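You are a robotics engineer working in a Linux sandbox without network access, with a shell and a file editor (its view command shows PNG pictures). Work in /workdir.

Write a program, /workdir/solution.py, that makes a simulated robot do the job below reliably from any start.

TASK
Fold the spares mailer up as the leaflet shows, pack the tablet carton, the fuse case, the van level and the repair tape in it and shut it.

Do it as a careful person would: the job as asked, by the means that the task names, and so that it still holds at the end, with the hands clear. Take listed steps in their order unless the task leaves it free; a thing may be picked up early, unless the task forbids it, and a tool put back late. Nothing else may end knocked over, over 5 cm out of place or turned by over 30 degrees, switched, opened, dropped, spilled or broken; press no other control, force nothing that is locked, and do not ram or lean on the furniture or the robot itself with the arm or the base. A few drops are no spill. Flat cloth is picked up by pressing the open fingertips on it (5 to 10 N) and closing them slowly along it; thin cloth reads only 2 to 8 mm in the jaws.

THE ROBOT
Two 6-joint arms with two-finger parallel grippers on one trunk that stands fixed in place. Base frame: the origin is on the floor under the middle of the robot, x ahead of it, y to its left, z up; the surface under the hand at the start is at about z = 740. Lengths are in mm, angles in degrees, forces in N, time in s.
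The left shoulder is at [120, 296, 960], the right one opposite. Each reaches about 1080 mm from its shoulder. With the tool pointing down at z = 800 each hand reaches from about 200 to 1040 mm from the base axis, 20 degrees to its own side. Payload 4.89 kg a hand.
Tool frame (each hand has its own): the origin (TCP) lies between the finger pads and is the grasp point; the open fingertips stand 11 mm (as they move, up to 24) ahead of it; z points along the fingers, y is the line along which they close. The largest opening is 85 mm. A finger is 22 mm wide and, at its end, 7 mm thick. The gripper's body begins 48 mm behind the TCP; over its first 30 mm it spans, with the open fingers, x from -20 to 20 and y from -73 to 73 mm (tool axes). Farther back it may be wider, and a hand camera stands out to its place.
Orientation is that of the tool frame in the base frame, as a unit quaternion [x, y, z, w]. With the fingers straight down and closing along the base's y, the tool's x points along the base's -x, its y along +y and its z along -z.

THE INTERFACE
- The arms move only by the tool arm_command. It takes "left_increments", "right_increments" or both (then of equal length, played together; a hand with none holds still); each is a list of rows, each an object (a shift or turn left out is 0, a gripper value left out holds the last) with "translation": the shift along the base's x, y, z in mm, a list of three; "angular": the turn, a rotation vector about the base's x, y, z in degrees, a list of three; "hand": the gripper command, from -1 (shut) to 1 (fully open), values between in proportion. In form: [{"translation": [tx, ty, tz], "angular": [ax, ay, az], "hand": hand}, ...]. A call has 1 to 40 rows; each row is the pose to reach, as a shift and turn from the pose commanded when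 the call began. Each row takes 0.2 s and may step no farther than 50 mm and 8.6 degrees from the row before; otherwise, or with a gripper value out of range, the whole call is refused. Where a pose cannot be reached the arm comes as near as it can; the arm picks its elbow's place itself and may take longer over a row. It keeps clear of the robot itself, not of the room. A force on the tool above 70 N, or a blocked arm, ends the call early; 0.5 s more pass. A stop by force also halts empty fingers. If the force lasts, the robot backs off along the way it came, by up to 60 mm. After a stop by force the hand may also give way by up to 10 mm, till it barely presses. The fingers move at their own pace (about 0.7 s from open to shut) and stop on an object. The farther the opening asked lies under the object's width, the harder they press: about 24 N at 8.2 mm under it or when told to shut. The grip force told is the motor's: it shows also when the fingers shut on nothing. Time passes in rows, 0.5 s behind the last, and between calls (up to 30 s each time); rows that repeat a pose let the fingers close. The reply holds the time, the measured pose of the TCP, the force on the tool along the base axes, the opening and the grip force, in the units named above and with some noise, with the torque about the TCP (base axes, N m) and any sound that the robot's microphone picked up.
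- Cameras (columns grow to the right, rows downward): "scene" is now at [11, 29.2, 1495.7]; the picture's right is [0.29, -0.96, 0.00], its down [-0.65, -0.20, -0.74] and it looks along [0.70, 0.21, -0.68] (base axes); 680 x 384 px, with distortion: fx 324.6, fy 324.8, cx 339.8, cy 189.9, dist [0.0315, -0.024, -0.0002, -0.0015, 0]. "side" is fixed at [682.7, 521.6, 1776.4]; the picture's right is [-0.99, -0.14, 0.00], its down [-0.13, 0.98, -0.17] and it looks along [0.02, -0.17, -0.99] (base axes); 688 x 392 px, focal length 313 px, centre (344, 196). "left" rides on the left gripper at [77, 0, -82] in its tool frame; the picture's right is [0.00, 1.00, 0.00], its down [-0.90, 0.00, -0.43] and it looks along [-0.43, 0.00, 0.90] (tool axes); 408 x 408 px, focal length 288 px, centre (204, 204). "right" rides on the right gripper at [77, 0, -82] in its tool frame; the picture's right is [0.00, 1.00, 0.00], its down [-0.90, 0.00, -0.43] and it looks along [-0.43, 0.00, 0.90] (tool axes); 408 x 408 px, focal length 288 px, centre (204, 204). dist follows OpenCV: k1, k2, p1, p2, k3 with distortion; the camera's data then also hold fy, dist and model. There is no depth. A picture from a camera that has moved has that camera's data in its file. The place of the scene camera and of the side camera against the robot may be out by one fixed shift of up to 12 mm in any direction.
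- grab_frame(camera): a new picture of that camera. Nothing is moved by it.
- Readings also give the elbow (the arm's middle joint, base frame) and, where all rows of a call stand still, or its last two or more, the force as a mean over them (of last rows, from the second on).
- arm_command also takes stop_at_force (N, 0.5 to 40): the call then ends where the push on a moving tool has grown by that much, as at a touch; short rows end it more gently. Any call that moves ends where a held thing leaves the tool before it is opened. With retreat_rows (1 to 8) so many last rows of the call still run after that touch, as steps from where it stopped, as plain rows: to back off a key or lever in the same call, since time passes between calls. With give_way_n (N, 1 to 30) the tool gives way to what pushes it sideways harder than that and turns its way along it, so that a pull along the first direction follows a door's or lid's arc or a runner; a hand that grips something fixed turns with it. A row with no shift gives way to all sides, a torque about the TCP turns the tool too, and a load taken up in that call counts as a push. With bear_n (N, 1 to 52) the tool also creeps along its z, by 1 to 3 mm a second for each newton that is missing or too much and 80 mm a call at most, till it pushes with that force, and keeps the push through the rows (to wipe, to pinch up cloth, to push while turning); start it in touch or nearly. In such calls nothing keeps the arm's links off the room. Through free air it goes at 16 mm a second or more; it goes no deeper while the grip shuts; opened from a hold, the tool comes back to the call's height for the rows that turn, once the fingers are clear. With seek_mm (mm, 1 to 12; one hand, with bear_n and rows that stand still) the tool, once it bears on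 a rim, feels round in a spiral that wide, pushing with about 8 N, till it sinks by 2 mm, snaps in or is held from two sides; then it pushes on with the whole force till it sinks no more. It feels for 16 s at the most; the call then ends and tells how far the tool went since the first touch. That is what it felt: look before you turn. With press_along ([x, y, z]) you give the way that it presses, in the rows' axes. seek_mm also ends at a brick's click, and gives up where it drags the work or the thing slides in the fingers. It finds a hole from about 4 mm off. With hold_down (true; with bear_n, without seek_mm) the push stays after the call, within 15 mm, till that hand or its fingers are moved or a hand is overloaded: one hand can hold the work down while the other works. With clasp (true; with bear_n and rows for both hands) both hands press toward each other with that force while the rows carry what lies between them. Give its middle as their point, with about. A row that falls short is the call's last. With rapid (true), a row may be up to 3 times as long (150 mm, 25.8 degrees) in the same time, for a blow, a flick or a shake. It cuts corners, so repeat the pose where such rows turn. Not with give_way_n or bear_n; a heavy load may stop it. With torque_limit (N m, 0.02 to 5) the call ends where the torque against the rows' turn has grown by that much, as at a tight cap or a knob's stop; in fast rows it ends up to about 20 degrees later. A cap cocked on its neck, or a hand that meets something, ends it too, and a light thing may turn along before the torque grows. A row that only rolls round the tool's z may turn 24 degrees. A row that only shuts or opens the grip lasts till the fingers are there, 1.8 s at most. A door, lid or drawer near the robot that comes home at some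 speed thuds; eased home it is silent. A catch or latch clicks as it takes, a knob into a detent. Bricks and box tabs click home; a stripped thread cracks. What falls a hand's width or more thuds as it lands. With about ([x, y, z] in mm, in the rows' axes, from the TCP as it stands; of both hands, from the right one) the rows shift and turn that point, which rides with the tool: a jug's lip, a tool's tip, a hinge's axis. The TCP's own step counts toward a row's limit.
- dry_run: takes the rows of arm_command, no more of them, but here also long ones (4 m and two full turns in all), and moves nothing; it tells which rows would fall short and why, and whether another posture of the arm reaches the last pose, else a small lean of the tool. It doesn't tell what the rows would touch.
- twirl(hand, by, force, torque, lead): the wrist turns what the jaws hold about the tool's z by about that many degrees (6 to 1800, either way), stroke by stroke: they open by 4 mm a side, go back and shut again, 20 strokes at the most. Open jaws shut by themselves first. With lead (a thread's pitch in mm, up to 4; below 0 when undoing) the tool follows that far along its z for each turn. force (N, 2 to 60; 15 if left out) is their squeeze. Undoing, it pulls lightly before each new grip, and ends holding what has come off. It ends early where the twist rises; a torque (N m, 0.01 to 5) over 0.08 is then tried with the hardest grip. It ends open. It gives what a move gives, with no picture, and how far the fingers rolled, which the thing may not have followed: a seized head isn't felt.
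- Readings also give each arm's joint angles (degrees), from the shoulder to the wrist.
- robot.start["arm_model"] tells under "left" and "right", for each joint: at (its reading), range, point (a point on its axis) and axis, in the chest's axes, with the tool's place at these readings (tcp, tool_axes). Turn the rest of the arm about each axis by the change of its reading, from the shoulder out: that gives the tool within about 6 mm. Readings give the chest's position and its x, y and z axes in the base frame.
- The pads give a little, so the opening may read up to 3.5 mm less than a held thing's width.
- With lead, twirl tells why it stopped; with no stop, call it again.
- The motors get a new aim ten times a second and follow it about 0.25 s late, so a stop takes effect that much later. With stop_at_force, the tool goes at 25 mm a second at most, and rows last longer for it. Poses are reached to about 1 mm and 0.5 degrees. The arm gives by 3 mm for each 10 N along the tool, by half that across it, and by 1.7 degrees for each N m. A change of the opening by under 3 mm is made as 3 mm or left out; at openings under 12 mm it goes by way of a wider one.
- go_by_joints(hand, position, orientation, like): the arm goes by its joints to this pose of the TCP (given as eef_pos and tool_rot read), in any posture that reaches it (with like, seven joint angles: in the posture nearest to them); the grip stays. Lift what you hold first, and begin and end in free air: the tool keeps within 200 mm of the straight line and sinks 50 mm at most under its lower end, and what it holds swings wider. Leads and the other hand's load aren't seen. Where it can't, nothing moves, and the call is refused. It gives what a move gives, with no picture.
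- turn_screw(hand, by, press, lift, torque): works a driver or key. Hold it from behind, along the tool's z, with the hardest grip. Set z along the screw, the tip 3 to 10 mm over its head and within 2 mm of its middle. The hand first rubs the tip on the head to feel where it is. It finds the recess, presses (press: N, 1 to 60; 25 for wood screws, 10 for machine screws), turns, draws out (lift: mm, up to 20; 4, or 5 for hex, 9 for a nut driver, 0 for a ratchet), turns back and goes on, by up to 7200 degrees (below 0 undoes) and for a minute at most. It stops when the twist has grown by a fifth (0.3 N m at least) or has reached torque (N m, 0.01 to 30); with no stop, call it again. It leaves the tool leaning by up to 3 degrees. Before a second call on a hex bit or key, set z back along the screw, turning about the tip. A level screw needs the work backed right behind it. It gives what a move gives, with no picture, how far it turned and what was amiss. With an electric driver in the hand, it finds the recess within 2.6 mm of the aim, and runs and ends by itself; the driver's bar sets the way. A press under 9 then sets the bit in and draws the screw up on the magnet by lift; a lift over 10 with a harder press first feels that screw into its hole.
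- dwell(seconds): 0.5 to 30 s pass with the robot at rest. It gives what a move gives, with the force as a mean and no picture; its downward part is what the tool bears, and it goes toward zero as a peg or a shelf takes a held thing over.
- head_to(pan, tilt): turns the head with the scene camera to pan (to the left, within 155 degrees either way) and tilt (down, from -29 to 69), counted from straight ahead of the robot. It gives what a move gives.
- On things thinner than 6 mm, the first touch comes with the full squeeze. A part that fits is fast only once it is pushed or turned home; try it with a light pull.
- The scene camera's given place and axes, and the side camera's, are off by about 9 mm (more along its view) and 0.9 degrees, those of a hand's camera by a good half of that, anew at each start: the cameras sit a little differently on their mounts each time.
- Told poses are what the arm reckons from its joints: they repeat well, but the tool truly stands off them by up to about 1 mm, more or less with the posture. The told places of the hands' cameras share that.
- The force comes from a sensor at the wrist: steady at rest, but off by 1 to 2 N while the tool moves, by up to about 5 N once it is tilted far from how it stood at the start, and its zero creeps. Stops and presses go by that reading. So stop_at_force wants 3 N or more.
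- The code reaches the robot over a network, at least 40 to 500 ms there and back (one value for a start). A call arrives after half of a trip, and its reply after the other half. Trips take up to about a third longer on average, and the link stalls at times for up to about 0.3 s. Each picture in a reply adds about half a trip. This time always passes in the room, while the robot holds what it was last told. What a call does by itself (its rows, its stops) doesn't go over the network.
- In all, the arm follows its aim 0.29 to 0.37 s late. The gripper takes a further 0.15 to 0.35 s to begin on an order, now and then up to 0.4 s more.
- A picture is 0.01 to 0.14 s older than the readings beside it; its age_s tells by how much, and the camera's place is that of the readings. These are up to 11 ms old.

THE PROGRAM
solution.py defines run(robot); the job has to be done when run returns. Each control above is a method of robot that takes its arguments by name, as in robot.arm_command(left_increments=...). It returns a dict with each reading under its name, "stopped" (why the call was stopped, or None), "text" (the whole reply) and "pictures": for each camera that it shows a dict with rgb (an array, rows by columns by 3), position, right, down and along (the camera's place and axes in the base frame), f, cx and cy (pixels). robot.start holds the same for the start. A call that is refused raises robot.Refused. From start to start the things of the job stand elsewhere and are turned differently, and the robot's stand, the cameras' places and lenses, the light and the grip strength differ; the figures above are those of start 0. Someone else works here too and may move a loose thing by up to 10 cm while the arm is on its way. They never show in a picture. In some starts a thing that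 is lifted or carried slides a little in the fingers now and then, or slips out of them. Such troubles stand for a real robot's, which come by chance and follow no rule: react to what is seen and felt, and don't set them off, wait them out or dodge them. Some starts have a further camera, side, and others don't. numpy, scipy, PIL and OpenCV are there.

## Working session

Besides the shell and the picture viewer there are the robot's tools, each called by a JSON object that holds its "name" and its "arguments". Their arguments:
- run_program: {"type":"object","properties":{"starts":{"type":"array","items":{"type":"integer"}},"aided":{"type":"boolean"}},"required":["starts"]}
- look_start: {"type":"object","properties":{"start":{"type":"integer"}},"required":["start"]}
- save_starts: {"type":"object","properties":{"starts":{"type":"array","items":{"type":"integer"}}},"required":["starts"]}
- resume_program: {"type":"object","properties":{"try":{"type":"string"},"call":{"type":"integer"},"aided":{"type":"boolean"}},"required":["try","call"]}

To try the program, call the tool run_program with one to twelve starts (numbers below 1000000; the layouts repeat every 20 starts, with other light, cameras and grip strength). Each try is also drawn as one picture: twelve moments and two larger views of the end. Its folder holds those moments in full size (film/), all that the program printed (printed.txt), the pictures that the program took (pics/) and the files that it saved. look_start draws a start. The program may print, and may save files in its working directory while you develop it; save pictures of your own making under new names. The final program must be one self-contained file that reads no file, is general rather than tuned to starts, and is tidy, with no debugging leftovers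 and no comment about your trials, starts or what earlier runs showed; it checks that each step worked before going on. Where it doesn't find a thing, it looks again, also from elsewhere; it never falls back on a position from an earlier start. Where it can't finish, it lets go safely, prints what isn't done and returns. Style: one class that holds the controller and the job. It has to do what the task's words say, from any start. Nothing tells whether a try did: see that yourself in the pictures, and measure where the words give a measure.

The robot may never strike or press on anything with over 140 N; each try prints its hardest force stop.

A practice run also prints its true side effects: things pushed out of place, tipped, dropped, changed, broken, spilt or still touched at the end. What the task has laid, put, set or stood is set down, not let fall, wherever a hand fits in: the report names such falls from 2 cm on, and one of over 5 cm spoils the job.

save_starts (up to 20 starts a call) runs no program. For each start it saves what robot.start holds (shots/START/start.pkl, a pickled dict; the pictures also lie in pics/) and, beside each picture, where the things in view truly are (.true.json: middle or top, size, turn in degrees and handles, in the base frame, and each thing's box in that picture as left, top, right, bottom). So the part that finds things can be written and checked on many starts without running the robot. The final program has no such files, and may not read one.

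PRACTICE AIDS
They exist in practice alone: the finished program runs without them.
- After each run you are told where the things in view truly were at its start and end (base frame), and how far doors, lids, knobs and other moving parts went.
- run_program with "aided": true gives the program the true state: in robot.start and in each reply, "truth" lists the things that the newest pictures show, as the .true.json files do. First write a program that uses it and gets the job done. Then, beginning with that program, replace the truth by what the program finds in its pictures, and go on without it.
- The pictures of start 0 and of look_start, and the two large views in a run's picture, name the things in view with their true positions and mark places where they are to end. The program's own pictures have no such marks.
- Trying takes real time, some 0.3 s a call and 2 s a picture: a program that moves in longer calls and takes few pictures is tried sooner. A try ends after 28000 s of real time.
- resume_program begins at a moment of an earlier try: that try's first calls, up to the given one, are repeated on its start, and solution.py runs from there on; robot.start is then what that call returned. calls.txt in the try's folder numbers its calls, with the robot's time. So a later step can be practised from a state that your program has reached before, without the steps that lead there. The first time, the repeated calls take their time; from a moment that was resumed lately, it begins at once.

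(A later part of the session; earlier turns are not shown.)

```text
truly, at the start (base frame, mm): spares mailer middle [748.0, 359.0, 741.0], turned -116.0 degrees; tablet carton middle [1058.0, 505.0, 749.0], turned 104.0 degrees; spares mailer inside top [752.0, 358.0, 743.0], turned -116.0 degrees; fuse case middle [946.0, 470.0, 749.0], turned 47.0 degrees; van level middle [572.0, 169.0, 748.0], turned 68.0 degrees; repair tape middle [718.0, 73.0, 749.0], turned 24.0 degrees; spares mailer right inner wall middle [664.0, 187.0, 741.0], turned to 0.0 degrees (shut 90.0, open 0.0); spares mailer right wall top middle [678.0, 216.0, 741.0], turned to 0.0 degrees (shut 90.0, open 0.0); spares mailer front wall middle [671.0, 397.0, 741.0], turned to 0.0 degrees (shut 90.0, open 0.0); spares mailer left front ear middle [725.0, 504.0, 741.0], turned to -0.0 degrees (shut 90.0, open 0.0); spares mailer right outer wall middle [692.0, 245.0, 741.0], turned to -0.0 degrees (shut 90.0, open 0.0); spares mailer right back ear middle [771.0, 215.0, 741.0], turned to 0.0 degrees (shut 90.0, open 0.0); spares mailer right front ear middle [620.0, 288.0, 741.0], turned to -0.0 degrees (shut 90.0, open 0.0); spares mailer right lid wing middle [854.0, 187.0, 741.0], turned to 0.0 degrees (shut 90.0, open 0.0); spares mailer left outer wall middle [804.0, 474.0, 741.0], turned to -0.0 degrees (shut 90.0, open 0.0); spares mailer left wall top middle [818.0, 503.0, 741.0], turned to 0.0 degrees (shut 90.0, open 0.0)
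truly, at the end (base frame, mm): spares mailer middle [493.0, 40.0, 741.0], turned -88.0 degrees; tablet carton middle [499.0, 72.0, 752.0], turned -178.0 degrees; spares mailer inside top [497.0, 40.0, 743.0], turned -88.0 degrees; fuse case middle [504.0, 7.0, 752.0], turned 1.0 degrees; van level middle [503.0, 72.0, 770.0], turned 2.0 degrees; repair tape middle [502.0, 6.0, 770.0], turned -12.0 degrees; spares mailer right wall top middle [496.0, -55.0, 800.0], turned to 81.9 degrees (shut 90.0, open 0.0); spares mailer right front ear middle [464.0, -56.0, 770.0], turned to 89.5 degrees (shut 90.0, open 0.0); spares mailer right outer wall middle [496.0, -59.0, 771.0], turned to 89.6 degrees (shut 90.0, open 0.0); spares mailer right inner wall middle [496.0, -52.0, 772.0], turned to 97.3 degrees (shut 90.0, open 0.0); spares mailer right lid wing middle [496.0, -47.0, 776.0], turned to 90.8 degrees (shut 90.0, open 0.0); spares mailer right back ear middle [527.0, -55.0, 769.0], turned to 89.5 degrees (shut 90.0, open 0.0)
truly, parts that move: spares mailer right inner wall turns from 90 (shut) to 0 (open) degrees: 0 at the start, 0 to 110.4 on the way, 97.3 at the end; spares mailer right wall top turns from 90 (shut) to 0 (open) degrees: 0 at the start, 0 to 89.9 on the way, 81.9 at the end; spares mailer front wall turns from 90 (shut) to 0 (open) degrees: 0 at the start, 0 to 139.5 on the way, 89.2 at the end; spares mailer left front ear turns from 90 (shut) to 0 (open) degrees: -0 at the start, -6.7 to 163.9 on the way, 89.5 at the end; spares mailer right outer wall turns from 90 (shut) to 0 (open) degrees: -0 at the start, -0 to 90.3 on the way, 89.6 at the end; spares mailer right back ear turns from 90 (shut) to 0 (open) degrees: 0 at the start, 0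 to 160.9 on the way, 89.5 at the end; spares mailer right front ear turns from 90 (shut) to 0 (open) degrees: -0 at the start, -6.7 to 158.9 on the way, 89.5 at the end; spares mailer right lid wing turns from 90 (shut) to 0 (open) degrees: 0 at the start, -0.4 to 156.7 on the way, 90.8 at the end

start 269: the program ran to its end; ended at 849 s after 423 calls; force stops 0; side effects: none; picture: runs/062_start269/film.png
truly, at the start (base frame, mm): spares mailer middle [775.0, 133.0, 741.0], turned 156.0 degrees; tablet carton middle [1004.0, 180.0, 749.0], turned -24.0 degrees; spares mailer inside top [773.0, 129.0, 743.0], turned 156.0 degrees; fuse case middle [1061.0, -79.0, 749.0], turned -175.0 degrees; van level middle [503.0, 43.0, 748.0], turned 131.0 degrees; repair tape middle [486.0, -49.0, 749.0], turned 37.0 degrees; spares mailer right inner wall middle [599.0, 211.0, 741.0], turned to 0.0 degrees (shut 90.0, open 0.0); spares mailer right wall top middle [628.0, 198.0, 741.0], turned to 0.0 degrees (shut 90.0, open 0.0); leaflet middle [881.0, -301.0, 873.0], turned -178.0 degrees; spares mailer right outer wall middle [658.0, 185.0, 741.0], turned to -0.0 degrees (shut 90.0, open 0.0); spares mailer right front ear middle [699.0, 259.0, 741.0], turned to -0.0 degrees (shut 90.0, open 0.0); spares mailer right back ear middle [631.0, 105.0, 741.0], turned to 0.0 degrees (shut 90.0, open 0.0); spares mailer tuck flap middle [673.0, -95.0, 741.0], turned to -0.0 degrees (shut 90.0, open 0.0); spares mailer front wall middle [809.0, 211.0, 741.0], turned to 0.0 degrees (shut 90.0, open 0.0); spares mailer right lid wing middle [606.0, 21.0, 741.0], turned to 0.0 degrees (shut 90.0, open 0.0); spares mailer lid middle [706.0, -22.0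, 741.0], turned to -0.0 degrees (shut 90.0, open 0.0)
truly, at the end (base frame, mm): spares mailer middle [517.0, 80.0, 741.0], turned -89.0 degrees; tablet carton middle [525.0, 110.0, 752.0], turned -178.0 degrees; spares mailer inside top [521.0, 80.0, 743.0], turned -89.0 degrees; fuse case middle [529.0, 46.0, 752.0], turned -179.0 degrees; van level middle [528.0, 110.0, 770.0], turned 1.0 degrees; repair tape middle [527.0, 45.0, 770.0], turned -13.0 degrees; spares mailer right wall top middle [518.0, -16.0, 800.0], turned to 81.5 degrees (shut 90.0, open 0.0); spares mailer right front ear middle [486.0, -16.0, 770.0], turned to 89.5 degrees (shut 90.0, open 0.0); spares mailer right outer wall middle [518.0, -19.0, 771.0], turned to 89.6 degrees (shut 90.0, open 0.0); spares mailer right inner wall middle [518.0, -12.0, 772.0], turned to 97.7 degrees (shut 90.0, open 0.0); spares mailer right lid wing middle [518.0, -7.0, 776.0], turned to 90.0 degrees (shut 90.0, open 0.0); spares mailer right back ear middle [549.0, -15.0, 769.0], turned to 89.5 degrees (shut 90.0, open 0.0)
truly, parts that move: spares mailer right inner wall turns from 90 (shut) to 0 (open) degrees: 0 at the start, 0 to 109.8 on the way, 97.7 at the end; spares mailer right wall top turns from 90 (shut) to 0 (open) degrees: 0 at the start, 0 to 91.5 on the way, 81.5 at the end; spares mailer right outer wall turns from 90 (shut) to 0 (open) degrees: -0 at the start, -0 to 90.3 on the way, 89.6 at the end; spares mailer right front ear turns from 90 (shut) to 0 (open) degrees: -0 at the start, -7.2 to 161.2 on the way, 89.5 at the end; spares mailer right back ear turns from 90 (shut) to 0 (open) degrees: 0 at the start, 0 to 159.2 on the way, 89.5 at the end; spares mailer tuck flap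 turns from 90 (shut) to 0 (open) degrees: -0 at the start, -0 to 129.1 on the way, 88.4 at the end; spares mailer front wall turns from 90 (shut) to 0 (open) degrees: 0 at the start, 0 to 139.8 on the way, 89.2 at the end; spares mailer right lid wing turns from 90 (shut) to 0 (open) degrees: 0 at the start, 0 to 154.8 on the way, 90 at the end

start 254: the program ran to its end; ended at 946 s after 416 calls; force stops 0; side effects: none; picture: runs/062_start254/film.png
truly, at the start (base frame, mm): spares mailer middle [834.0, 398.0, 741.0], turned 124.0 degrees; tablet carton middle [951.0, 622.0, 749.0], turned -82.0 degrees; spares mailer inside top [831.0, 396.0, 743.0], turned 124.0 degrees; fuse case middle [1099.0, 469.0, 749.0], turned 57.0 degrees; van level middle [649.0, 77.0, 748.0], turned -46.0 degrees; repair tape middle [755.0, 73.0, 749.0], turned -153.0 degrees; spares mailer right lid wing middle [632.0, 392.0, 741.0], turned to 0.0 degrees (shut 90.0, open 0.0); spares mailer right back ear middle [697.0, 450.0, 741.0], turned to 0.0 degrees (shut 90.0, open 0.0); spares mailer right inner wall middle [726.0, 557.0, 741.0], turned to -0.0 degrees (shut 90.0, open 0.0); spares mailer tuck flap middle [628.0, 258.0, 741.0], turned to -0.0 degrees (shut 90.0, open 0.0); spares mailer right wall top middle [744.0, 531.0, 741.0], turned to -0.0 degrees (shut 90.0, open 0.0); spares mailer left lid wing middle [754.0, 213.0, 741.0], turned to 0.0 degrees (shut 90.0, open 0.0); spares mailer right outer wall middle [763.0, 504.0, 741.0], turned to -0.0 degrees (shut 90.0, open 0.0); spares mailer lid middle [694.0, 303.0, 741.0], turned to -0.0 degrees (shut 90.0, open 0.0); spares mailer back wall middle [763.0, 350.0, 741.0], turned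 to -0.0 degrees (shut 90.0, open 0.0); spares mailer right front ear middle [836.0, 545.0, 741.0], turned to -0.0 degrees (shut 90.0, open 0.0)
truly, at the end (base frame, mm): spares mailer middle [517.0, 64.0, 741.0], turned -90.0 degrees; tablet carton middle [521.0, 97.0, 752.0], turned -179.0 degrees; spares mailer inside top [521.0, 64.0, 743.0], turned -90.0 degrees; fuse case middle [526.0, 33.0, 752.0], turned -180.0 degrees; van level middle [524.0, 97.0, 770.0], turned 1.0 degrees; repair tape middle [524.0, 32.0, 770.0], turned 172.0 degrees; spares mailer right wall top middle [517.0, -31.0, 800.0], turned to 83.3 degrees (shut 90.0, open 0.0); spares mailer right front ear middle [485.0, -32.0, 770.0], turned to 89.5 degrees (shut 90.0, open 0.0); spares mailer right outer wall middle [517.0, -35.0, 771.0], turned to 89.6 degrees (shut 90.0, open 0.0); spares mailer right inner wall middle [517.0, -28.0, 772.0], turned to 96.0 degrees (shut 90.0, open 0.0); spares mailer right lid wing middle [517.0, -22.0, 776.0], turned to 93.6 degrees (shut 90.0, open 0.0); spares mailer right back ear middle [548.0, -31.0, 769.0], turned to 89.5 degrees (shut 90.0, open 0.0)
truly, parts that move: spares mailer right lid wing turns from 90 (shut) to 0 (open) degrees: 0 at the start, -0.3 to 160.1 on the way, 93.6 at the end; spares mailer right back ear turns from 90 (shut) to 0 (open) degrees: 0 at the start, 0 to 162.4 on the way, 89.5 at the end; spares mailer right inner wall turns from 90 (shut) to 0 (open) degrees: -0 at the start, -0 to 108.7 on the way, 96 at the end; spares mailer tuck flap turns from 90 (shut) to 0 (open) degrees: -0 at the start, -0 to 135.1 on the way, 88.5 at the end; spares mailer right wall top turns from 90 (shut) to 0 (open) degrees: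 -0 at the start, -0 to 93.8 on the way, 83.3 at the end; spares mailer left lid wing turns from 90 (shut) to 0 (open) degrees: 0 at the start, -0.1 to 155.1 on the way, 90.6 at the end; spares mailer right outer wall turns from 90 (shut) to 0 (open) degrees: -0 at the start, -0 to 90.3 on the way, 89.6 at the end; spares mailer lid turns from 90 (shut) to 0 (open) degrees: -0 at the start, -1.4 to 91.1 on the way, 91.1 at the end

start 256: the program ran to its end; ended at 847 s after 399 calls; force stops 0; side effects: none; picture: runs/062_start256/film.png
truly, at the start (base frame, mm): spares mailer middle [801.0, 374.0, 741.0], turned -124.0 degrees; tablet carton middle [1091.0, 482.0, 749.0], turned 138.0 degrees; spares mailer inside top [804.0, 372.0, 743.0], turned -124.0 degrees; fuse case middle [1001.0, 438.0, 749.0], turned 145.0 degrees; van level middle [554.0, 102.0, 748.0], turned 16.0 degrees; repair tape middle [698.0, 98.0, 749.0], turned -28.0 degrees; spares mailer right front ear middle [664.0, 322.0, 741.0], turned to -0.0 degrees (shut 90.0, open 0.0); spares mailer front wall middle [730.0, 422.0, 741.0], turned to 0.0 degrees (shut 90.0, open 0.0); spares mailer right inner wall middle [694.0, 216.0, 741.0], turned to 0.0 degrees (shut 90.0, open 0.0); spares mailer right wall top middle [711.0, 242.0, 741.0], turned to 0.0 degrees (shut 90.0, open 0.0); spares mailer right outer wall middle [729.0, 269.0, 741.0], turned to -0.0 degrees (shut 90.0, open 0.0); spares mailer left front ear middle [798.0, 521.0, 741.0], turned to -0.0 degrees (shut 90.0, open 0.0)
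truly, at the end (base frame, mm): spares mailer middle [484.0, 72.0, 741.0], turned -91.0 degrees; tablet carton middle [491.0, 105.0, 752.0], turned 179.0 degrees; spares mailer inside top [488.0, 72.0, 743.0], turned -91.0 degrees; fuse case middle [493.0, 42.0, 752.0], turned -177.0 degrees; van level middle [494.0, 106.0, 770.0], turned -2.0 degrees; repair tape middle [492.0, 41.0, 770.0], turned -69.0 degrees; spares mailer right wall top middle [482.0, -23.0, 800.0], turned to 82.6 degrees (shut 90.0, open 0.0); spares mailer right outer wall middle [482.0, -27.0, 771.0], turned to 89.6 degrees (shut 90.0, open 0.0); spares mailer right front ear middle [450.0, -22.0, 769.0], turned to 89.5 degrees (shut 90.0, open 0.0); spares mailer right inner wall middle [482.0, -19.0, 772.0], turned to 96.7 degrees (shut 90.0, open 0.0); spares mailer right lid wing middle [482.0, -14.0, 776.0], turned to 93.4 degrees (shut 90.0, open 0.0); spares mailer right back ear middle [513.0, -24.0, 769.0], turned to 89.5 degrees (shut 90.0, open 0.0)
truly, parts that move: spares mailer right front ear turns from 90 (shut) to 0 (open) degrees: -0 at the start, -6.9 to 162.5 on the way, 89.5 at the end; spares mailer front wall turns from 90 (shut) to 0 (open) degrees: 0 at the start, 0 to 139.7 on the way, 89.3 at the end; spares mailer right inner wall turns from 90 (shut) to 0 (open) degrees: 0 at the start, 0 to 109.9 on the way, 96.7 at the end; spares mailer right wall top turns from 90 (shut) to 0 (open) degrees: 0 at the start, 0 to 95.1 on the way, 82.6 at the end; spares mailer right outer wall turns from 90 (shut) to 0 (open) degrees: -0 at the start, -0 to 90.3 on the way, 89.6 at the end; spares mailer left front ear turns from 90 (shut) to 0 (open) degrees: -0 at the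 start, -6.9 to 162.7 on the way, 89.5 at the end; spares mailer right back ear turns from 90 (shut) to 0 (open) degrees: 0 at the start, 0 to 161.5 on the way, 89.5 at the end; spares mailer right lid wing turns from 90 (shut) to 0 (open) degrees: 0 at the start, 0 to 162.7 on the way, 93.4 at the end

start 257: the program ran to its end; ended at 964 s after 416 calls; force stops 0; side effects: none; picture: runs/062_start257/film.png
truly, at the start (base frame, mm): spares mailer middle [769.0, 400.0, 741.0], turned -130.0 degrees; tablet carton middle [1057.0, 529.0, 749.0], turned -178.0 degrees; spares mailer inside top [772.0, 398.0, 743.0], turned -130.0 degrees; fuse case middle [998.0, 443.0, 749.0], turned -21.0 degrees; van level middle [627.0, 31.0, 748.0], turned 151.0 degrees; repair tape middle [529.0, 146.0, 749.0], turned 33.0 degrees; spares mailer right front ear middle [627.0, 362.0, 741.0], turned to -0.0 degrees (shut 90.0, open 0.0); spares mailer front wall middle [703.0, 455.0, 741.0], turned to 0.0 degrees (shut 90.0, open 0.0); spares mailer right wall top middle [666.0, 278.0, 741.0], turned to 0.0 degrees (shut 90.0, open 0.0); spares mailer right inner wall middle [645.0, 253.0, 741.0], turned to 0.0 degrees (shut 90.0, open 0.0); spares mailer right outer wall middle [687.0, 302.0, 741.0], turned to -0.0 degrees (shut 90.0, open 0.0); spares mailer left front ear middle [781.0, 546.0, 741.0], turned to -0.0 degrees (shut 90.0, open 0.0); spares mailer right back ear middle [756.0, 254.0, 741.0], turned to 0.0 degrees (shut 90.0, open 0.0)
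truly, at the end (base frame, mm): spares mailer middle [500.0, 41.0, 741.0], turned -91.0 degrees; tablet carton middle [509.0, 75.0, 752.0], turned 179.0 degrees; spares mailer inside top [504.0, 41.0, 743.0], turned -91.0 degrees; fuse case middle [509.0, 11.0, 752.0], turned 0.0 degrees; van level middle [511.0, 75.0, 770.0], turned -180.0 degrees; repair tape middle [510.0, 10.0, 770.0], turned -15.0 degrees; spares mailer right wall top middle [499.0, -54.0, 800.0], turned to 82.8 degrees (shut 90.0, open 0.0); spares mailer right front ear middle [467.0, -53.0, 770.0], turned to 89.5 degrees (shut 90.0, open 0.0); spares mailer right outer wall middle [499.0, -57.0, 771.0], turned to 89.6 degrees (shut 90.0, open 0.0); spares mailer right inner wall middle [499.0, -50.0, 772.0], turned to 96.4 degrees (shut 90.0, open 0.0); spares mailer right lid wing middle [499.0, -46.0, 776.0], turned to 89.2 degrees (shut 90.0, open 0.0); spares mailer right back ear middle [530.0, -54.0, 769.0], turned to 89.5 degrees (shut 90.0, open 0.0)
truly, parts that move: spares mailer right front ear turns from 90 (shut) to 0 (open) degrees: -0 at the start, -7 to 162.7 on the way, 89.5 at the end; spares mailer front wall turns from 90 (shut) to 0 (open) degrees: 0 at the start, 0 to 139.7 on the way, 89.2 at the end; spares mailer right wall top turns from 90 (shut) to 0 (open) degrees: 0 at the start, 0 to 95.7 on the way, 82.8 at the end; spares mailer right inner wall turns from 90 (shut) to 0 (open) degrees: 0 at the start, 0 to 109.6 on the way, 96.4 at the end; spares mailer right outer wall turns from 90 (shut) to 0 (open) degrees: -0 at the start, -0 to 90.3 on the way, 89.6 at the end; spares mailer left front ear turns from 90 (shut) to 0 (open) degrees: -0 at the start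, -7 to 163.9 on the way, 89.5 at the end; spares mailer right back ear turns from 90 (shut) to 0 (open) degrees: 0 at the start, 0 to 161.3 on the way, 89.5 at the end; spares mailer right lid wing turns from 90 (shut) to 0 (open) degrees: 0 at the start, 0 to 158.2 on the way, 89.2 at the end

start 259: the program ran to its end; ended at 797 s after 397 calls; force stops 0; side effects: none; picture: runs/062_start259/film.png
truly, at the start (base frame, mm): spares mailer middle [714.0, 356.0, 741.0], turned -106.0 degrees; tablet carton middle [1063.0, 533.0, 749.0], turned -140.0 degrees; spares mailer inside top [718.0, 355.0, 743.0], turned -106.0 degrees; fuse case middle [1020.0, 414.0, 749.0], turned -99.0 degrees; van level middle [682.0, 41.0, 748.0], turned -113.0 degrees; repair tape middle [790.0, 48.0, 749.0], turned -45.0 degrees; spares mailer left front ear middle [666.0, 494.0, 741.0], turned to -0.0 degrees (shut 90.0, open 0.0); spares mailer front wall middle [632.0, 379.0, 741.0], turned to 0.0 degrees (shut 90.0, open 0.0); spares mailer left outer wall middle [749.0, 478.0, 741.0], turned to -0.0 degrees (shut 90.0, open 0.0); spares mailer left wall top middle [758.0, 509.0, 741.0], turned to 0.0 degrees (shut 90.0, open 0.0); spares mailer left inner wall middle [767.0, 540.0, 741.0], turned to 0.0 degrees (shut 90.0, open 0.0); spares mailer right front ear middle [600.0, 263.0, 741.0], turned to -0.0 degrees (shut 90.0, open 0.0); spares mailer right inner wall middle [662.0, 171.0, 741.0], turned to 0.0 degrees (shut 90.0, open 0.0); spares mailer left back ear middle [828.0, 448.0, 741.0], turned to 0.0 degrees (shut 90.0, open 0.0); spares mailer back wall middle [797.0, 332.0, 741.0], turned to -0.0 degrees (shut 90.0, open 0.0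); spares mailer right wall top middle [670.0, 202.0, 741.0], turned to 0.0 degrees (shut 90.0, open 0.0)
truly, at the end (base frame, mm): spares mailer middle [487.0, 41.0, 741.0], turned -90.0 degrees; tablet carton middle [493.0, 74.0, 752.0], turned 180.0 degrees; spares mailer inside top [491.0, 41.0, 743.0], turned -90.0 degrees; fuse case middle [496.0, 11.0, 752.0], turned 180.0 degrees; van level middle [497.0, 74.0, 770.0], turned 180.0 degrees; repair tape middle [495.0, 9.0, 770.0], turned -75.0 degrees; spares mailer right wall top middle [486.0, -54.0, 800.0], turned to 81.6 degrees (shut 90.0, open 0.0); spares mailer right front ear middle [455.0, -54.0, 770.0], turned to 89.5 degrees (shut 90.0, open 0.0); spares mailer right outer wall middle [486.0, -57.0, 771.0], turned to 89.6 degrees (shut 90.0, open 0.0); spares mailer right inner wall middle [486.0, -50.0, 772.0], turned to 97.6 degrees (shut 90.0, open 0.0); spares mailer right lid wing middle [487.0, -45.0, 776.0], turned to 91.0 degrees (shut 90.0, open 0.0); spares mailer right back ear middle [517.0, -54.0, 769.0], turned to 89.5 degrees (shut 90.0, open 0.0)
truly, parts that move: spares mailer left front ear turns from 90 (shut) to 0 (open) degrees: -0 at the start, -6.7 to 164.7 on the way, 89.5 at the end; spares mailer front wall turns from 90 (shut) to 0 (open) degrees: 0 at the start, 0 to 139.3 on the way, 89.2 at the end; spares mailer left outer wall turns from 90 (shut) to 0 (open) degrees: -0 at the start, -0 to 89.9 on the way, 89.6 at the end; spares mailer left wall top turns from 90 (shut) to 0 (open) degrees: 0 at the start, 0 to 98.2 on the way, 82 at the end; spares mailer left inner wall turns from 90 (shut) to 0 (open) degrees: 0 at the start, 0 to 108.8 on the way, 97.2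 at the end; spares mailer right front ear turns from 90 (shut) to 0 (open) degrees: -0 at the start, -6.7 to 161.5 on the way, 89.5 at the end; spares mailer right inner wall turns from 90 (shut) to 0 (open) degrees: 0 at the start, 0 to 109 on the way, 97.6 at the end; spares mailer left back ear turns from 90 (shut) to 0 (open) degrees: 0 at the start, -0.6 to 157.3 on the way, 89.5 at the end

start 250: the program ran to its end; ended at 842 s after 419 calls; force stops 0; side effects: none; picture: runs/062_start250/film.png
truly, at the start (base frame, mm): spares mailer middle [780.0, 334.0, 741.0], turned -106.0 degrees; tablet carton middle [1077.0, 454.0, 749.0], turned 84.0 degrees; spares mailer inside top [784.0, 332.0, 743.0], turned -106.0 degrees; fuse case middle [995.0, 547.0, 749.0], turned 28.0 degrees; van level middle [706.0, 51.0, 748.0], turned -101.0 degrees; repair tape middle [844.0, 96.0, 749.0], turned 54.0 degrees; spares mailer front wall middle [698.0, 357.0, 741.0], turned to 0.0 degrees (shut 90.0, open 0.0); spares mailer left front ear middle [732.0, 472.0, 741.0], turned to -0.0 degrees (shut 90.0, open 0.0); spares mailer right front ear middle [666.0, 242.0, 741.0], turned to -0.0 degrees (shut 90.0, open 0.0); spares mailer left outer wall middle [815.0, 456.0, 741.0], turned to -0.0 degrees (shut 90.0, open 0.0); spares mailer right outer wall middle [745.0, 211.0, 741.0], turned to -0.0 degrees (shut 90.0, open 0.0); spares mailer left wall top middle [824.0, 487.0, 741.0], turned to 0.0 degrees (shut 90.0, open 0.0); spares mailer right inner wall middle [727.0, 149.0, 741.0], turned to 0.0 degrees (shut 90.0, open 0.0); spares mailer right wall top middle [736.0, 180.0, 741.0], turned to 0.0 degrees (shut 90.0, open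 0.0); spares mailer left inner wall middle [833.0, 518.0, 741.0], turned to 0.0 degrees (shut 90.0, open 0.0); spares mailer back wall middle [862.0, 310.0, 741.0], turned to -0.0 degrees (shut 90.0, open 0.0)
truly, at the end (base frame, mm): spares mailer middle [497.0, 47.0, 741.0], turned -92.0 degrees; tablet carton middle [504.0, 80.0, 752.0], turned -1.0 degrees; spares mailer inside top [501.0, 47.0, 743.0], turned -92.0 degrees; fuse case middle [506.0, 17.0, 752.0], turned -2.0 degrees; van level middle [508.0, 79.0, 770.0], turned 178.0 degrees; repair tape middle [504.0, 14.0, 770.0], turned 18.0 degrees; spares mailer right wall top middle [494.0, -48.0, 800.0], turned to 80.6 degrees (shut 90.0, open 0.0); spares mailer right front ear middle [462.0, -47.0, 770.0], turned to 89.5 degrees (shut 90.0, open 0.0); spares mailer right outer wall middle [494.0, -51.0, 771.0], turned to 89.6 degrees (shut 90.0, open 0.0); spares mailer right inner wall middle [494.0, -44.0, 772.0], turned to 98.6 degrees (shut 90.0, open 0.0); spares mailer right lid wing middle [495.0, -40.0, 776.0], turned to 89.0 degrees (shut 90.0, open 0.0); spares mailer right back ear middle [525.0, -48.0, 769.0], turned to 89.5 degrees (shut 90.0, open 0.0)
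truly, parts that move: spares mailer front wall turns from 90 (shut) to 0 (open) degrees: 0 at the start, 0 to 140 on the way, 89.2 at the end; spares mailer left front ear turns from 90 (shut) to 0 (open) degrees: -0 at the start, -7.5 to 162.4 on the way, 89.5 at the end; spares mailer right front ear turns from 90 (shut) to 0 (open) degrees: -0 at the start, -7.5 to 160.8 on the way, 89.5 at the end; spares mailer left outer wall turns from 90 (shut) to 0 (open) degrees: -0 at the start, -0 to 89.9 on the way, 89.6 at the end; spares mailer right outer wall turns from 90 (shut) to 0 (open) degrees: -0 at the start, -0 to 90.3 on the way, 89.6 at the end; spares mailer left wall top turns from 90 (shut) to 0 (open) degrees: 0 at the start, 0 to 98.1 on the way, 82.2 at the end; spares mailer right inner wall turns from 90 (shut) to 0 (open) degrees: 0 at the start, 0 to 109.9 on the way, 98.6 at the end; spares mailer right wall top turns from 90 (shut) to 0 (open) degrees: 0 at the start, 0 to 92.1 on the way, 80.6 at the end

start 251: the program ran to its end; ended at 944 s after 405 calls; force stops 0; side effects: none; picture: runs/062_start251/film.png
truly, at the start (base frame, mm): spares mailer middle [743.0, 390.0, 741.0], turned -107.0 degrees; tablet carton middle [960.0, 550.0, 749.0], turned 116.0 degrees; spares mailer inside top [747.0, 389.0, 743.0], turned -107.0 degrees; fuse case middle [1102.0, 439.0, 749.0], turned -43.0 degrees; van level middle [673.0, 100.0, 748.0], turned -49.0 degrees; repair tape middle [510.0, 144.0, 749.0], turned -160.0 degrees; spares mailer left front ear middle [697.0, 529.0, 741.0], turned to -0.0 degrees (shut 90.0, open 0.0); spares mailer right inner wall middle [688.0, 207.0, 741.0], turned to 0.0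 degrees (shut 90.0, open 0.0); spares mailer front wall middle [661.0, 415.0, 741.0], turned to 0.0 degrees (shut 90.0, open 0.0); spares mailer right wall top middle [697.0, 237.0, 741.0], turned to 0.0 degrees (shut 90.0, open 0.0); spares mailer right front ear middle [628.0, 300.0, 741.0], turned to -0.0 degrees (shut 90.0, open 0.0); spares mailer right outer wall middle [706.0, 268.0, 741.0], turned to -0.0 degrees (shut 90.0, open 0.0); spares mailer left outer wall middle [780.0, 512.0, 741.0], turned to -0.0 degrees (shut 90.0, open 0.0); spares mailer left wall top middle [789.0, 543.0, 741.0], turned to 0.0 degrees (shut 90.0, open 0.0); spares mailer left inner wall middle [798.0, 574.0, 741.0], turned to 0.0 degrees (shut 90.0, open 0.0); spares mailer right back ear middle [789.0, 251.0, 741.0], turned to 0.0 degrees (shut 90.0, open 0.0)
truly, at the end (base frame, mm): spares mailer middle [506.0, 24.0, 741.0], turned -91.0 degrees; tablet carton middle [513.0, 57.0, 752.0], turned 180.0 degrees; spares mailer inside top [510.0, 24.0, 743.0], turned -91.0 degrees; fuse case middle [516.0, -7.0, 752.0], turned -1.0 degrees; van level middle [517.0, 58.0, 770.0], turned -1.0 degrees; repair tape middle [514.0, -7.0, 770.0], turned 144.0 degrees; spares mailer right wall top middle [505.0, -71.0, 800.0], turned to 80.7 degrees (shut 90.0, open 0.0); spares mailer right front ear middle [473.0, -70.0, 770.0], turned to 89.5 degrees (shut 90.0, open 0.0); spares mailer right outer wall middle [505.0, -74.0, 771.0], turned to 89.6 degrees (shut 90.0, open 0.0); spares mailer right inner wall middle [505.0, -67.0, 772.0], turned to 98.5 degrees (shut 90.0, open 0.0); spares mailer right lid wing middle [505.0, -62.0, 776.0], turned to 92.2 degrees (shut 90.0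, open 0.0); spares mailer right back ear middle [536.0, -71.0, 769.0], turned to 89.5 degrees (shut 90.0, open 0.0); spares mailer lid middle [506.0, 24.0, 797.0], turned to 91.2 degrees (shut 90.0, open 0.0)
truly, parts that move: spares mailer left front ear turns from 90 (shut) to 0 (open) degrees: -0 at the start, -7.3 to 164.8 on the way, 89.5 at the end; spares mailer right inner wall turns from 90 (shut) to 0 (open) degrees: 0 at the start, 0 to 109.5 on the way, 98.5 at the end; spares mailer front wall turns from 90 (shut) to 0 (open) degrees: 0 at the start, 0 to 139.9 on the way, 89.2 at the end; spares mailer right wall top turns from 90 (shut) to 0 (open) degrees: 0 at the start, 0 to 93.1 on the way, 80.7 at the end; spares mailer right front ear turns from 90 (shut) to 0 (open) degrees: -0 at the start, -7.3 to 160.7 on the way, 89.5 at the end; spares mailer right outer wall turns from 90 (shut) to 0 (open) degrees: -0 at the start, -0 to 90.3 on the way, 89.6 at the end; spares mailer left outer wall turns from 90 (shut) to 0 (open) degrees: -0 at the start, -0 to 90.2 on the way, 89.6 at the end; spares mailer left wall top turns from 90 (shut) to 0 (open) degrees: 0 at the start, 0 to 98.8 on the way, 82.4 at the end

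start 265: the program ran to its end; ended at 824 s after 388 calls; force stops 0; side effects: none; picture: runs/062_start265/film.png
truly, at the start (base frame, mm): spares mailer middle [722.0, 352.0, 741.0], turned -156.0 degrees; tablet carton middle [1018.0, 422.0, 749.0], turned 132.0 degrees; spares mailer inside top [724.0, 349.0, 743.0], turned -156.0 degrees; fuse case middle [1097.0, 458.0, 749.0], turned 133.0 degrees; van level middle [542.0, 132.0, 748.0], turned -18.0 degrees; repair tape middle [844.0, -36.0, 749.0], turned 134.0 degrees; spares mailer right front ear middle [579.0, 380.0, 741.0], turned to -0.0 degrees (shut 90.0, open 0.0); spares mailer right lid wing middle [693.0, 153.0, 741.0], turned to 0.0 degrees (shut 90.0, open 0.0); spares mailer front wall middle [688.0, 430.0, 741.0], turned to 0.0 degrees (shut 90.0, open 0.0); spares mailer tuck flap middle [824.0, 125.0, 741.0], turned to -0.0 degrees (shut 90.0, open 0.0); spares mailer right wall top middle [576.0, 287.0, 741.0], turned to 0.0 degrees (shut 90.0, open 0.0); spares mailer right outer wall middle [606.0, 300.0, 741.0], turned to -0.0 degrees (shut 90.0, open 0.0); spares mailer right inner wall middle [547.0, 274.0, 741.0], turned to 0.0 degrees (shut 90.0, open 0.0); spares mailer right back ear middle [647.0, 227.0, 741.0], turned to 0.0 degrees (shut 90.0, open 0.0); spares mailer lid middle [792.0, 198.0, 741.0], turned to -0.0 degrees (shut 90.0, open 0.0); spares mailer left front ear middle [797.0, 478.0, 741.0], turned to -0.0 degrees (shut 90.0, open 0.0)
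truly, at the end (base frame, mm): spares mailer middle [490.0, 52.0, 741.0], turned -90.0 degrees; tablet carton middle [496.0, 85.0, 752.0], turned -179.0 degrees; spares mailer inside top [494.0, 52.0, 743.0], turned -90.0 degrees; fuse case middle [498.0, 20.0, 752.0], turned -179.0 degrees; van level middle [497.0, 86.0, 770.0], turned 0.0 degrees; repair tape middle [498.0, 20.0, 770.0], turned 107.0 degrees; spares mailer right wall top middle [490.0, -44.0, 800.0], turned to 81.3 degrees (shut 90.0, open 0.0); spares mailer right front ear middle [458.0, -44.0, 769.0], turned to 89.5 degrees (shut 90.0, open 0.0); spares mailer right outer wall middle [490.0, -47.0, 771.0], turned to 89.6 degrees (shut 90.0, open 0.0); spares mailer right inner wall middle [490.0, -40.0, 772.0], turned to 97.9 degrees (shut 90.0, open 0.0); spares mailer right lid wing middle [490.0, -35.0, 776.0], turned to 91.0 degrees (shut 90.0, open 0.0); spares mailer right back ear middle [521.0, -43.0, 769.0], turned to 89.5 degrees (shut 90.0, open 0.0)
truly, parts that move: spares mailer right front ear turns from 90 (shut) to 0 (open) degrees: -0 at the start, -7.8 to 162 on the way, 89.5 at the end; spares mailer right lid wing turns from 90 (shut) to 0 (open) degrees: 0 at the start, 0 to 158 on the way, 91 at the end; spares mailer front wall turns from 90 (shut) to 0 (open) degrees: 0 at the start, 0 to 140.1 on the way, 89.3 at the end; spares mailer tuck flap turns from 90 (shut) to 0 (open) degrees: -0 at the start, -0 to 130.2 on the way, 88.3 at the end; spares mailer right wall top turns from 90 (shut) to 0 (open) degrees: 0 at the start, 0 to 92.8 on the way, 81.3 at the end; spares mailer right outer wall turns from 90 (shut) to 0 (open) degrees: -0 at the start, -0 to 90.3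 on the way, 89.6 at the end; spares mailer right inner wall turns from 90 (shut) to 0 (open) degrees: 0 at the start, 0 to 110 on the way, 97.9 at the end; spares mailer right back ear turns from 90 (shut) to 0 (open) degrees: 0 at the start, 0 to 161.6 on the way, 89.5 at the end
```

```bash
cd /workdir; for d in runs/062_*; do echo $d $(grep -h "Trying\|Stopped\|folded, packed\|STOP\|MOVED" $d/log.txt); done; grep -n -B14 -A14 "STOP" runs/062_start263/log.txt | cut -c1-220
```

```text
runs/062_start250 MOVED 135 fuse case [-33. 21. 0.] MOVED 136 fuse case [-39. 25. 0.] Trying again: the fuse case has been moved. MOVED 164 tablet carton [-51. -2. 0.] The mailer is folded, packed and shut.
runs/062_start251 STOP 64 stopped in row 3 (right hand): the held thing left the tool; the commanded pose is now the measured one pick/set_aside Trying again: the van level was not gripped. STOP 386 stopped in row 26 (right hand): the held thing left the tool; the commanded pose is now the measured one tuck_flap_in/shut_lid The mailer is folded, packed and shut.
runs/062_start254 STOP 108 stopped in row 2 (left hand): the held thing left the tool; the commanded pose is now the measured one rub/twist STOP 117 stopped in row 2 (left hand): the held thing left the tool; the commanded pose is now the measured one rub/twist STOP 397 stopped in row 28 (right hand): the held thing left the tool; the commanded pose is now the measured one tuck_flap_in/shut_lid The mailer is folded, packed and shut.
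runs/062_start256 STOP 197 stopped in row 3 (right hand): the held thing left the tool; the commanded pose is now the measured one steps/latch_side_wall STOP 379 stopped in row 26 (right hand): the held thing left the tool; the commanded pose is now the measured one tuck_flap_in/shut_lid STOP 382 stopped in row 9 (right hand): the held thing left the tool; the commanded pose is now the measured one tuck_flap_in/shut_lid The mailer is folded, packed and shut.
runs/062_start257 STOP 197 stopped in row 3 (right hand): the held thing left the tool; the commanded pose is now the measured one steps/latch_side_wall MOVED 258 fuse case [-48. -23. 0.] MOVED 259 fuse case [-38. -19. 0.] Trying again: the fuse case has been moved. STOP 323 stopped in row 1 (right hand): the held thing left the tool; the commanded pose is now the measured one pick/carry_in STOP 361 stopped in row 39 (left hand): the held thing left the tool; the commanded pose is now the measured one crease_wing/fold_wing STOP 396 stopped in row 28 (right hand): the held thing left the tool; the commanded pose is now the measured one tuck_flap_in/shut_lid STOP 399 stopped in row 8 (right hand): the held thing left the tool; the commanded pose is now the measured one tuck_flap_in/shut_lid The mailer is folded, packed and shut.
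runs/062_start259 STOP 344 stopped in row 39 (left hand): the held thing left the tool; the commanded pose is now the measured one crease_wing/fold_wing The mailer is folded, packed and shut.
runs/062_start263 STOP 108 stopped in row 2 (left hand): the held thing left the tool; the commanded pose is now the measured one rub/twist STOP 246 stopped in row 9 (left hand): the force on the tool passed its limit at 70 N (the readings are from after the steps/latch_side_wall Trying again: stopped in row 9 (left hand): the force on the tool passed its limit at 70 N (the readings are from after the stop); the commanded pose is now the measured one. STOP 406 stopped in row 39 (right hand): the held thing left the tool; the commanded pose is now the measured one crease_wing/fold_wing STOP 422 stopped in row 28 (right hand): the held thing left the tool; the commanded pose is now the measured one tuck_flap_in/shut_lid The mailer is folded, packed and shut.
runs/062_start264 MOVED 59 van level [11. 51. 0.] MOVED 60 van level [ 8. 36. 0.] Trying again: the van level has been moved. STOP 98 stopped in row 2 (left hand): the held thing left the tool; the commanded pose is now the measured one rub/twist STOP 387 stopped in row 39 (right hand): the held thing left the tool; the commanded pose is now the measured one crease_wing/fold_wing STOP 403 stopped in row 28 (right hand): the held thing left the tool; the commanded pose is now the measured one tuck_flap_in/shut_lid The mailer is folded, packed and shut.
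runs/062_start265 STOP 186 stopped in row 7 (right hand): the held thing left the tool; the commanded pose is now the measured one steps/latch_side_wall STOP 208 stopped in row 12 (left hand): the held thing left the tool; the commanded pose is now the measured one steps/latch_side_wall STOP 298 stopped in row 2 (right hand): the held thing left the tool; the commanded pose is now the measured one pick/carry_in The mailer is folded, packed and shut.
runs/062_start266 STOP 104 stopped in row 2 (left hand): the held thing left the tool; the commanded pose is now the measured one rub/twist MOVED 148 tablet carton [-46. 21. 0.] The mailer is folded, packed and shut.
runs/062_start267 Trying again: the fuse case slipped out. STOP 264 stopped in row 1 (left hand): the held thing left the tool; the commanded pose is now the measured one pick/carry_in Trying again: the tablet carton was not gripped. STOP 418 stopped in row 28 (right hand): the held thing left the tool; the commanded pose is now the measured one tuck_flap_in/shut_lid The mailer is folded, packed and shut.
runs/062_start269 STOP 110 stopped in row 2 (left hand): the held thing left the tool; the commanded pose is now the measured one rub/twist STOP 158 stopped in row 11 (right hand): the held thing left the tool; the commanded pose is now the measured one haul/set_aside Trying again: the fuse case slipped out. STOP 245 stopped in row 3 (left hand): the held thing left the tool; the commanded pose is now the measured one steps/latch_side_wall STOP 406 stopped in row 9 (right hand): the held thing left the tool; the commanded pose is now the measured one tuck_flap_in/shut_lid The mailer is folded, packed and shut.
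8-56 t103 sight fc True [-1.1 -0.2] -1
9-60 t109 sight fc True [-1.  -1.3] 0
10-63 t117 pick['fuse case', 'left']   | L [ 1. -0.  1.] 44.0 R [-0. -0.  0.] 85.2
11-67 t126 set_down['fuse case', 'left', 20]   | L [-1. -0.  0.] 64.0 R [ 0.  0. -0.] 85.2
12-71 t136 sight vl True [-1.3  0.7] 0
13-76 t148 sight vl True [-2.   2.1] -1
14-79 t156 pick['van level', 'right']   | L [-0.  0.  0.] 85.2 R [-0. -0. -1.] 44.0
15-83 t166 set_down['van level', 'right', 20]   | L [ 0.  0. -0.] 85.2 R [-0. -1. -1.] 63.6
16-87 t175 sight rt True [-2.  -0.3] 28
17-92 t188 sight rt True [-2.2 -0.7] -62
18-95 t195 pick['repair tape', 'right']   | L [-0. -0.  0.] 85.2 R [ 0.  0. -1.] 50.0
19-99 t204 set_down['repair tape', 'right', 20]   | L [-0. -0.  0.] 85.2 R [ 0. -0. -0.] 70.4
20-100 t208 twist[-19]   | L [ 0. -0.  0.] 85.2 R [-0.  0. -0.] 70.4
21-103 t214 track l True 0.37 moved 0 off [-0.4  1.1] 0.0 tilt 0 
22:   STOP 108 stopped in row 2 (left hand): the held thing left the tool; the commanded pose is now the measured one rub/twist
23-109 t228 twist[-19]   | L [0. 0. 0.] 51.6 R [ 0. -0.  0.] 70.4
24-112 t234 track l True 0.36 moved 4 off [-0.5  0.5] -0.5 tilt 0 
25-117 t250 slide[]   | L [-1. -2. -1.] 0.0 R [-0.  0.  0.] 70.4
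26-120 t254 track l True 0.38 moved 11 off [-0.7  0.5] -0.1 tilt 0 
27-123 t260 sight fc True [-1.1 -0.5] 0
28-127 t265 sight fc True [-1.5 -0.7] -1
29-130 t273 pick['fuse case', 'left']   | L [ 0. -0. -1.] 44.0 R [-0. -0.  0.] 70.4
30-134 t285 set_down['fuse case', 'left', 20]   | L [ 0. -0. -0.] 64.0 R [0. 0. 0.] 70.4
31-135 t290 slide[]   | L [ 0. -1. -0.] 64.0 R [-0.  0.  0.] 70.4
32-138 t294 track l True 0.37 moved 0 off [-1.1  0.7] -0.3 tilt 0 
33-143 t308 slide[]   | L [-2. -2. -0.] 0.0 R [-0.  0. -0.] 70.4
34-146 t312 track l True 0.38 moved 7 off [-0.5  0.6] 0.3 tilt 0 
35-149 t324 pinch['left', 'front wall']   | L [-2. -4.  1.] 2.8 R [0. 0. 0.] 70.4
36-154 t354 wait[16] off [-1. -0.] 0.0 tilt 0 lfe=-8 rfe=-8  | L [0. 2. 4.] 2.8 R [-0. -0.  0.] 70.4
--
49-196 t462 wait[4] off [0.3 1.9] -0.2 tilt 0 lfe=166  | L [-1.  2.  1.] 0.0 R [-1. -2.  1.] 2.8
50-200 t469 track l True 0.23 moved 0 off [0.5 1.9] -0.2 tilt 0 lfe=98
51-      crease left front ear 98.0 true 97.7
52-203 t481 pinch['left', 'back wall']   | L [-3.  2.  1.] 2.8 R [-2. -1.  1.] 2.8
53-211 t499 track r True 0.25 moved 2 off [-1.3  1. ] 0.0 tilt 1 
54-214 t512 wait[4] off [-1.3  1. ] 0.0 tilt 1 rbe=157  | L [-3.  2.  1.] 3.2 R [-4. -3.  1.] 0.0
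55-218 t519 track r True 0.23 moved 0 off [-0.3  1.2] -0.1 tilt 1 
56-      crease right back ear 94.0 true None
57-   TEXT 225 heard: click, click steps/latch_side_wall
58-226 t543 latch_side_wall[1] off [-1.3  2.2] -0.1 tilt 0 riw=98 row=90 rwt=83  | L [-4.  1.  0.] 2.8 R [ 0. -1.  4.] 9.2
59-232 t554 track l True 0.24 moved 2 off [0.1 0.5] -0.3 tilt 0 
60-235 t566 wait[4] off [1.1 1.5] -0.3 tilt 0 lbe=156  | L [-3.  0.  0.] 0.0 R [-2. -2.  6.] 9.2
61-239 t574 track l True 0.22 moved 0 off [-0.3  0.7] -0.3 tilt 0 
62-      crease left back ear 98.0 true None
63:   STOP 246 stopped in row 9 (left hand): the force on the tool passed its limit at 70 N (the readings are from after the  steps/latch_side_wall
64-   TEXT 246 heard: click, click steps/latch_side_wall
65-247 t597 latch_side_wall[-1] off [-0.3  0.7] -0.3 tilt 0 liw=98 low=90 lwt=82  | L [-1. -0.  2.] 9.2 R [-1. -0.  2.] 9.2
66-Trying again: stopped in row 9 (left hand): the force on the tool passed its limit at 70 N (the readings are from after the stop); the commanded pose is now the measured one.
67-254 t610 track r True 0.21 moved 1 off [0.5 1.5] 0.2 tilt 0 lwt=82 liw=97 low=90 front=89
68-256 t616 pinch['right', 'right wall']   | L [0. 0. 1.] 37.6 R [ 0. -0.  1.] 9.6
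69-259 t619 track l True 0.17 moved 2 off [1.7 0.4] -0.3 tilt 0 front=89
70-264 t638 latch_side_wall[-1] off [ 0.7 -0.6] -0.3 tilt 0 liw=97 low=90 lwt=84  | L [ 0. -2.  0.] 9.2 R [-2.  2.  1.] 9.2
71-274 t657 track l True 0.29 moved 1 off [0.  0.5] 0.1 tilt 0 liw=96
72-277 t663 sight tc True [-0.8 -0.1] 0
73-281 t668 sight tc True [-1.4 -0. ] 0
74-284 t676 pick['tablet carton', 'left']   | L [-1.  0. -1.] 45.2 R [-1. -1. -0.] 85.2
75-290 t692 set_down['tablet carton', 'left', 7]   | L [-1. -1. -1.] 52.0 R [-1. -1. -0.] 85.2
76-293 t696 track l True 0.30 moved 2 off [ 0.2 -1.1] -0.4 tilt 0 liw=96
77-293 t696 in tc [-31.3   3.7] [-31.8   5.1  12. ] yaw 0 tilt 0
--
100-364 t844 pinch['left', 'lid']   | L [-3.  1. -0.] 2.8 R [-1. -0.  0.] 85.2
101-367 t848 track r True 0.29 moved 1 off [0.4 2.3] 0.3 tilt 0 liw=96
102-370 t861 wait[4] off [-0.6  1.3] -0.7 tilt 0 tuck=103 liw=96  | L [-3.  1.  1.] 3.2 R [-1. -0.  4.] 0.0
103-374 t870 track r True 0.30 moved 0 off [0.  2.5] -0.3 tilt 0 liw=96 tuck=60
104-      crease tuck 58.0 true 59.6
105-380 t883 track r True 0.29 moved 1 off [0.2 2. ] 0.0 tilt 0 
106-382 t891 pinch['right', 'front wall']   | L [-2.  1. -0.] 85.2 R [-0. -1.  1.] 2.8
107-386 t895 track l True 0.21 moved 1 off [0.7 0.4] -0.0 tilt 0 liw=96
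108-389 t910 wait[4] off [1.7 1.4] -1.0 tilt 0 lw=156 lwt=84 liw=96  | L [-2.  3.  0.] 14.0 R [-2. -3. 12.] 3.2
109-393 t920 track l True 0.20 moved 1 off [0.2 1.9] 1.3 tilt 0 liw=96
110-      crease left wing 92.0 true None
111-399 t933 track l True 0.27 moved 1 off [-0.1  1.3] 0.5 tilt 0 lwt=84 liw=96
112-401 t941 pinch['left', 'front wall']   | L [-1.  1.  1.] 2.8 R [-1. -1.  1.] 85.2
113-405 t945 track r True 0.16 moved 2 off [-0.1  1. ] 0.9 tilt 0 liw=96 lwt=84
114:   STOP 406 stopped in row 39 (right hand): the held thing left the tool; the commanded pose is now the measured one crease_wing/fold_wing
115-409 t962 wait[4] off [-2.1  2. ] 0.9 tilt 0 rw=161 liw=96 lwt=84  | L [-1.  3. -0.] 3.2 R [-1. -4.  1.] 12.0
116-413 t971 track r True 0.21 moved 6 off [-0.1  6.6] -0.3 tilt 0 liw=96 lwt=84
117-      crease right wing 98.0 true None
118-420 t989 track r True 0.30 moved 5 off [-0.   1.7] 0.1 tilt 0 rw=95
119:   STOP 422 stopped in row 28 (right hand): the held thing left the tool; the commanded pose is now the measured one tuck_flap_in/shut_lid
120-430 t1022 wait[3] off [-0.  -4.3] 0.1 tilt 0 tuck=88 rw=95 lwt=84 liw=96  | L [-1.  1. -0.] 85.2 R [ 1. -2. 10.] 67.6
121-433 t1031 wait[3] off [-0.  -4.3] 0.1 tilt 0 rw=95 tuck=88  | L [-0.  0. -0.] 85.2 R [-2. -2.  1.] 85.2
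122-436 t1034 track r True 0.22/0.25/0.26/0.27/0.36 moved 7 off [-0.3  2.7] -0.0 tilt 0 rw=95
123-      crease lid 92.0 true 91.2
124-439 t1041 track r True 0.23/0.19/0.28/0.28/0.36 moved 1 off [-0.1  1.9] -0.7 tilt 0 rw=95
125-      crease lid 92.0 true 91.2
126-The mailer is folded, packed and shut.
127-441 t1048 end off [-0.1  1.9] -0.7 tilt 0 rw=95  | L [0. 0. 0.] 85.2 R [-1. -1.  0.] 85.2
```

```bash
cd /workdir; ls runs/062_start263 | head; sed -n 243,249p runs/062_start263/calls.txt | cut -c1-700; grep -l "passed its limit" runs/0[3-6]*/log.txt runs/0[3-6]*/printed.txt 2>/dev/null | while read f; do echo $f $(grep -h "STOP.*passed its limit" $f | awk '{print $NF}'); done
```

```text
calls.txt
film
film.png
log.txt
pics
printed.txt
shots.json
solution.py
survey.pkl
243 588.1 s arm_command
244 589.6 s arm_command
245 594.0 s arm_command
246 596.6 s arm_command
247 597.0 s grab_frame
248 599.2 s arm_command
249 601.2 s arm_command
runs/044_start142/log.txt raise_back_wall/fold_right_side
runs/061_start244/log.txt pick/carry_in pick/carry_in pick/carry_in pick/carry_in pick/carry_in pick/carry_in
runs/062_start263/log.txt steps/latch_side_wall
```

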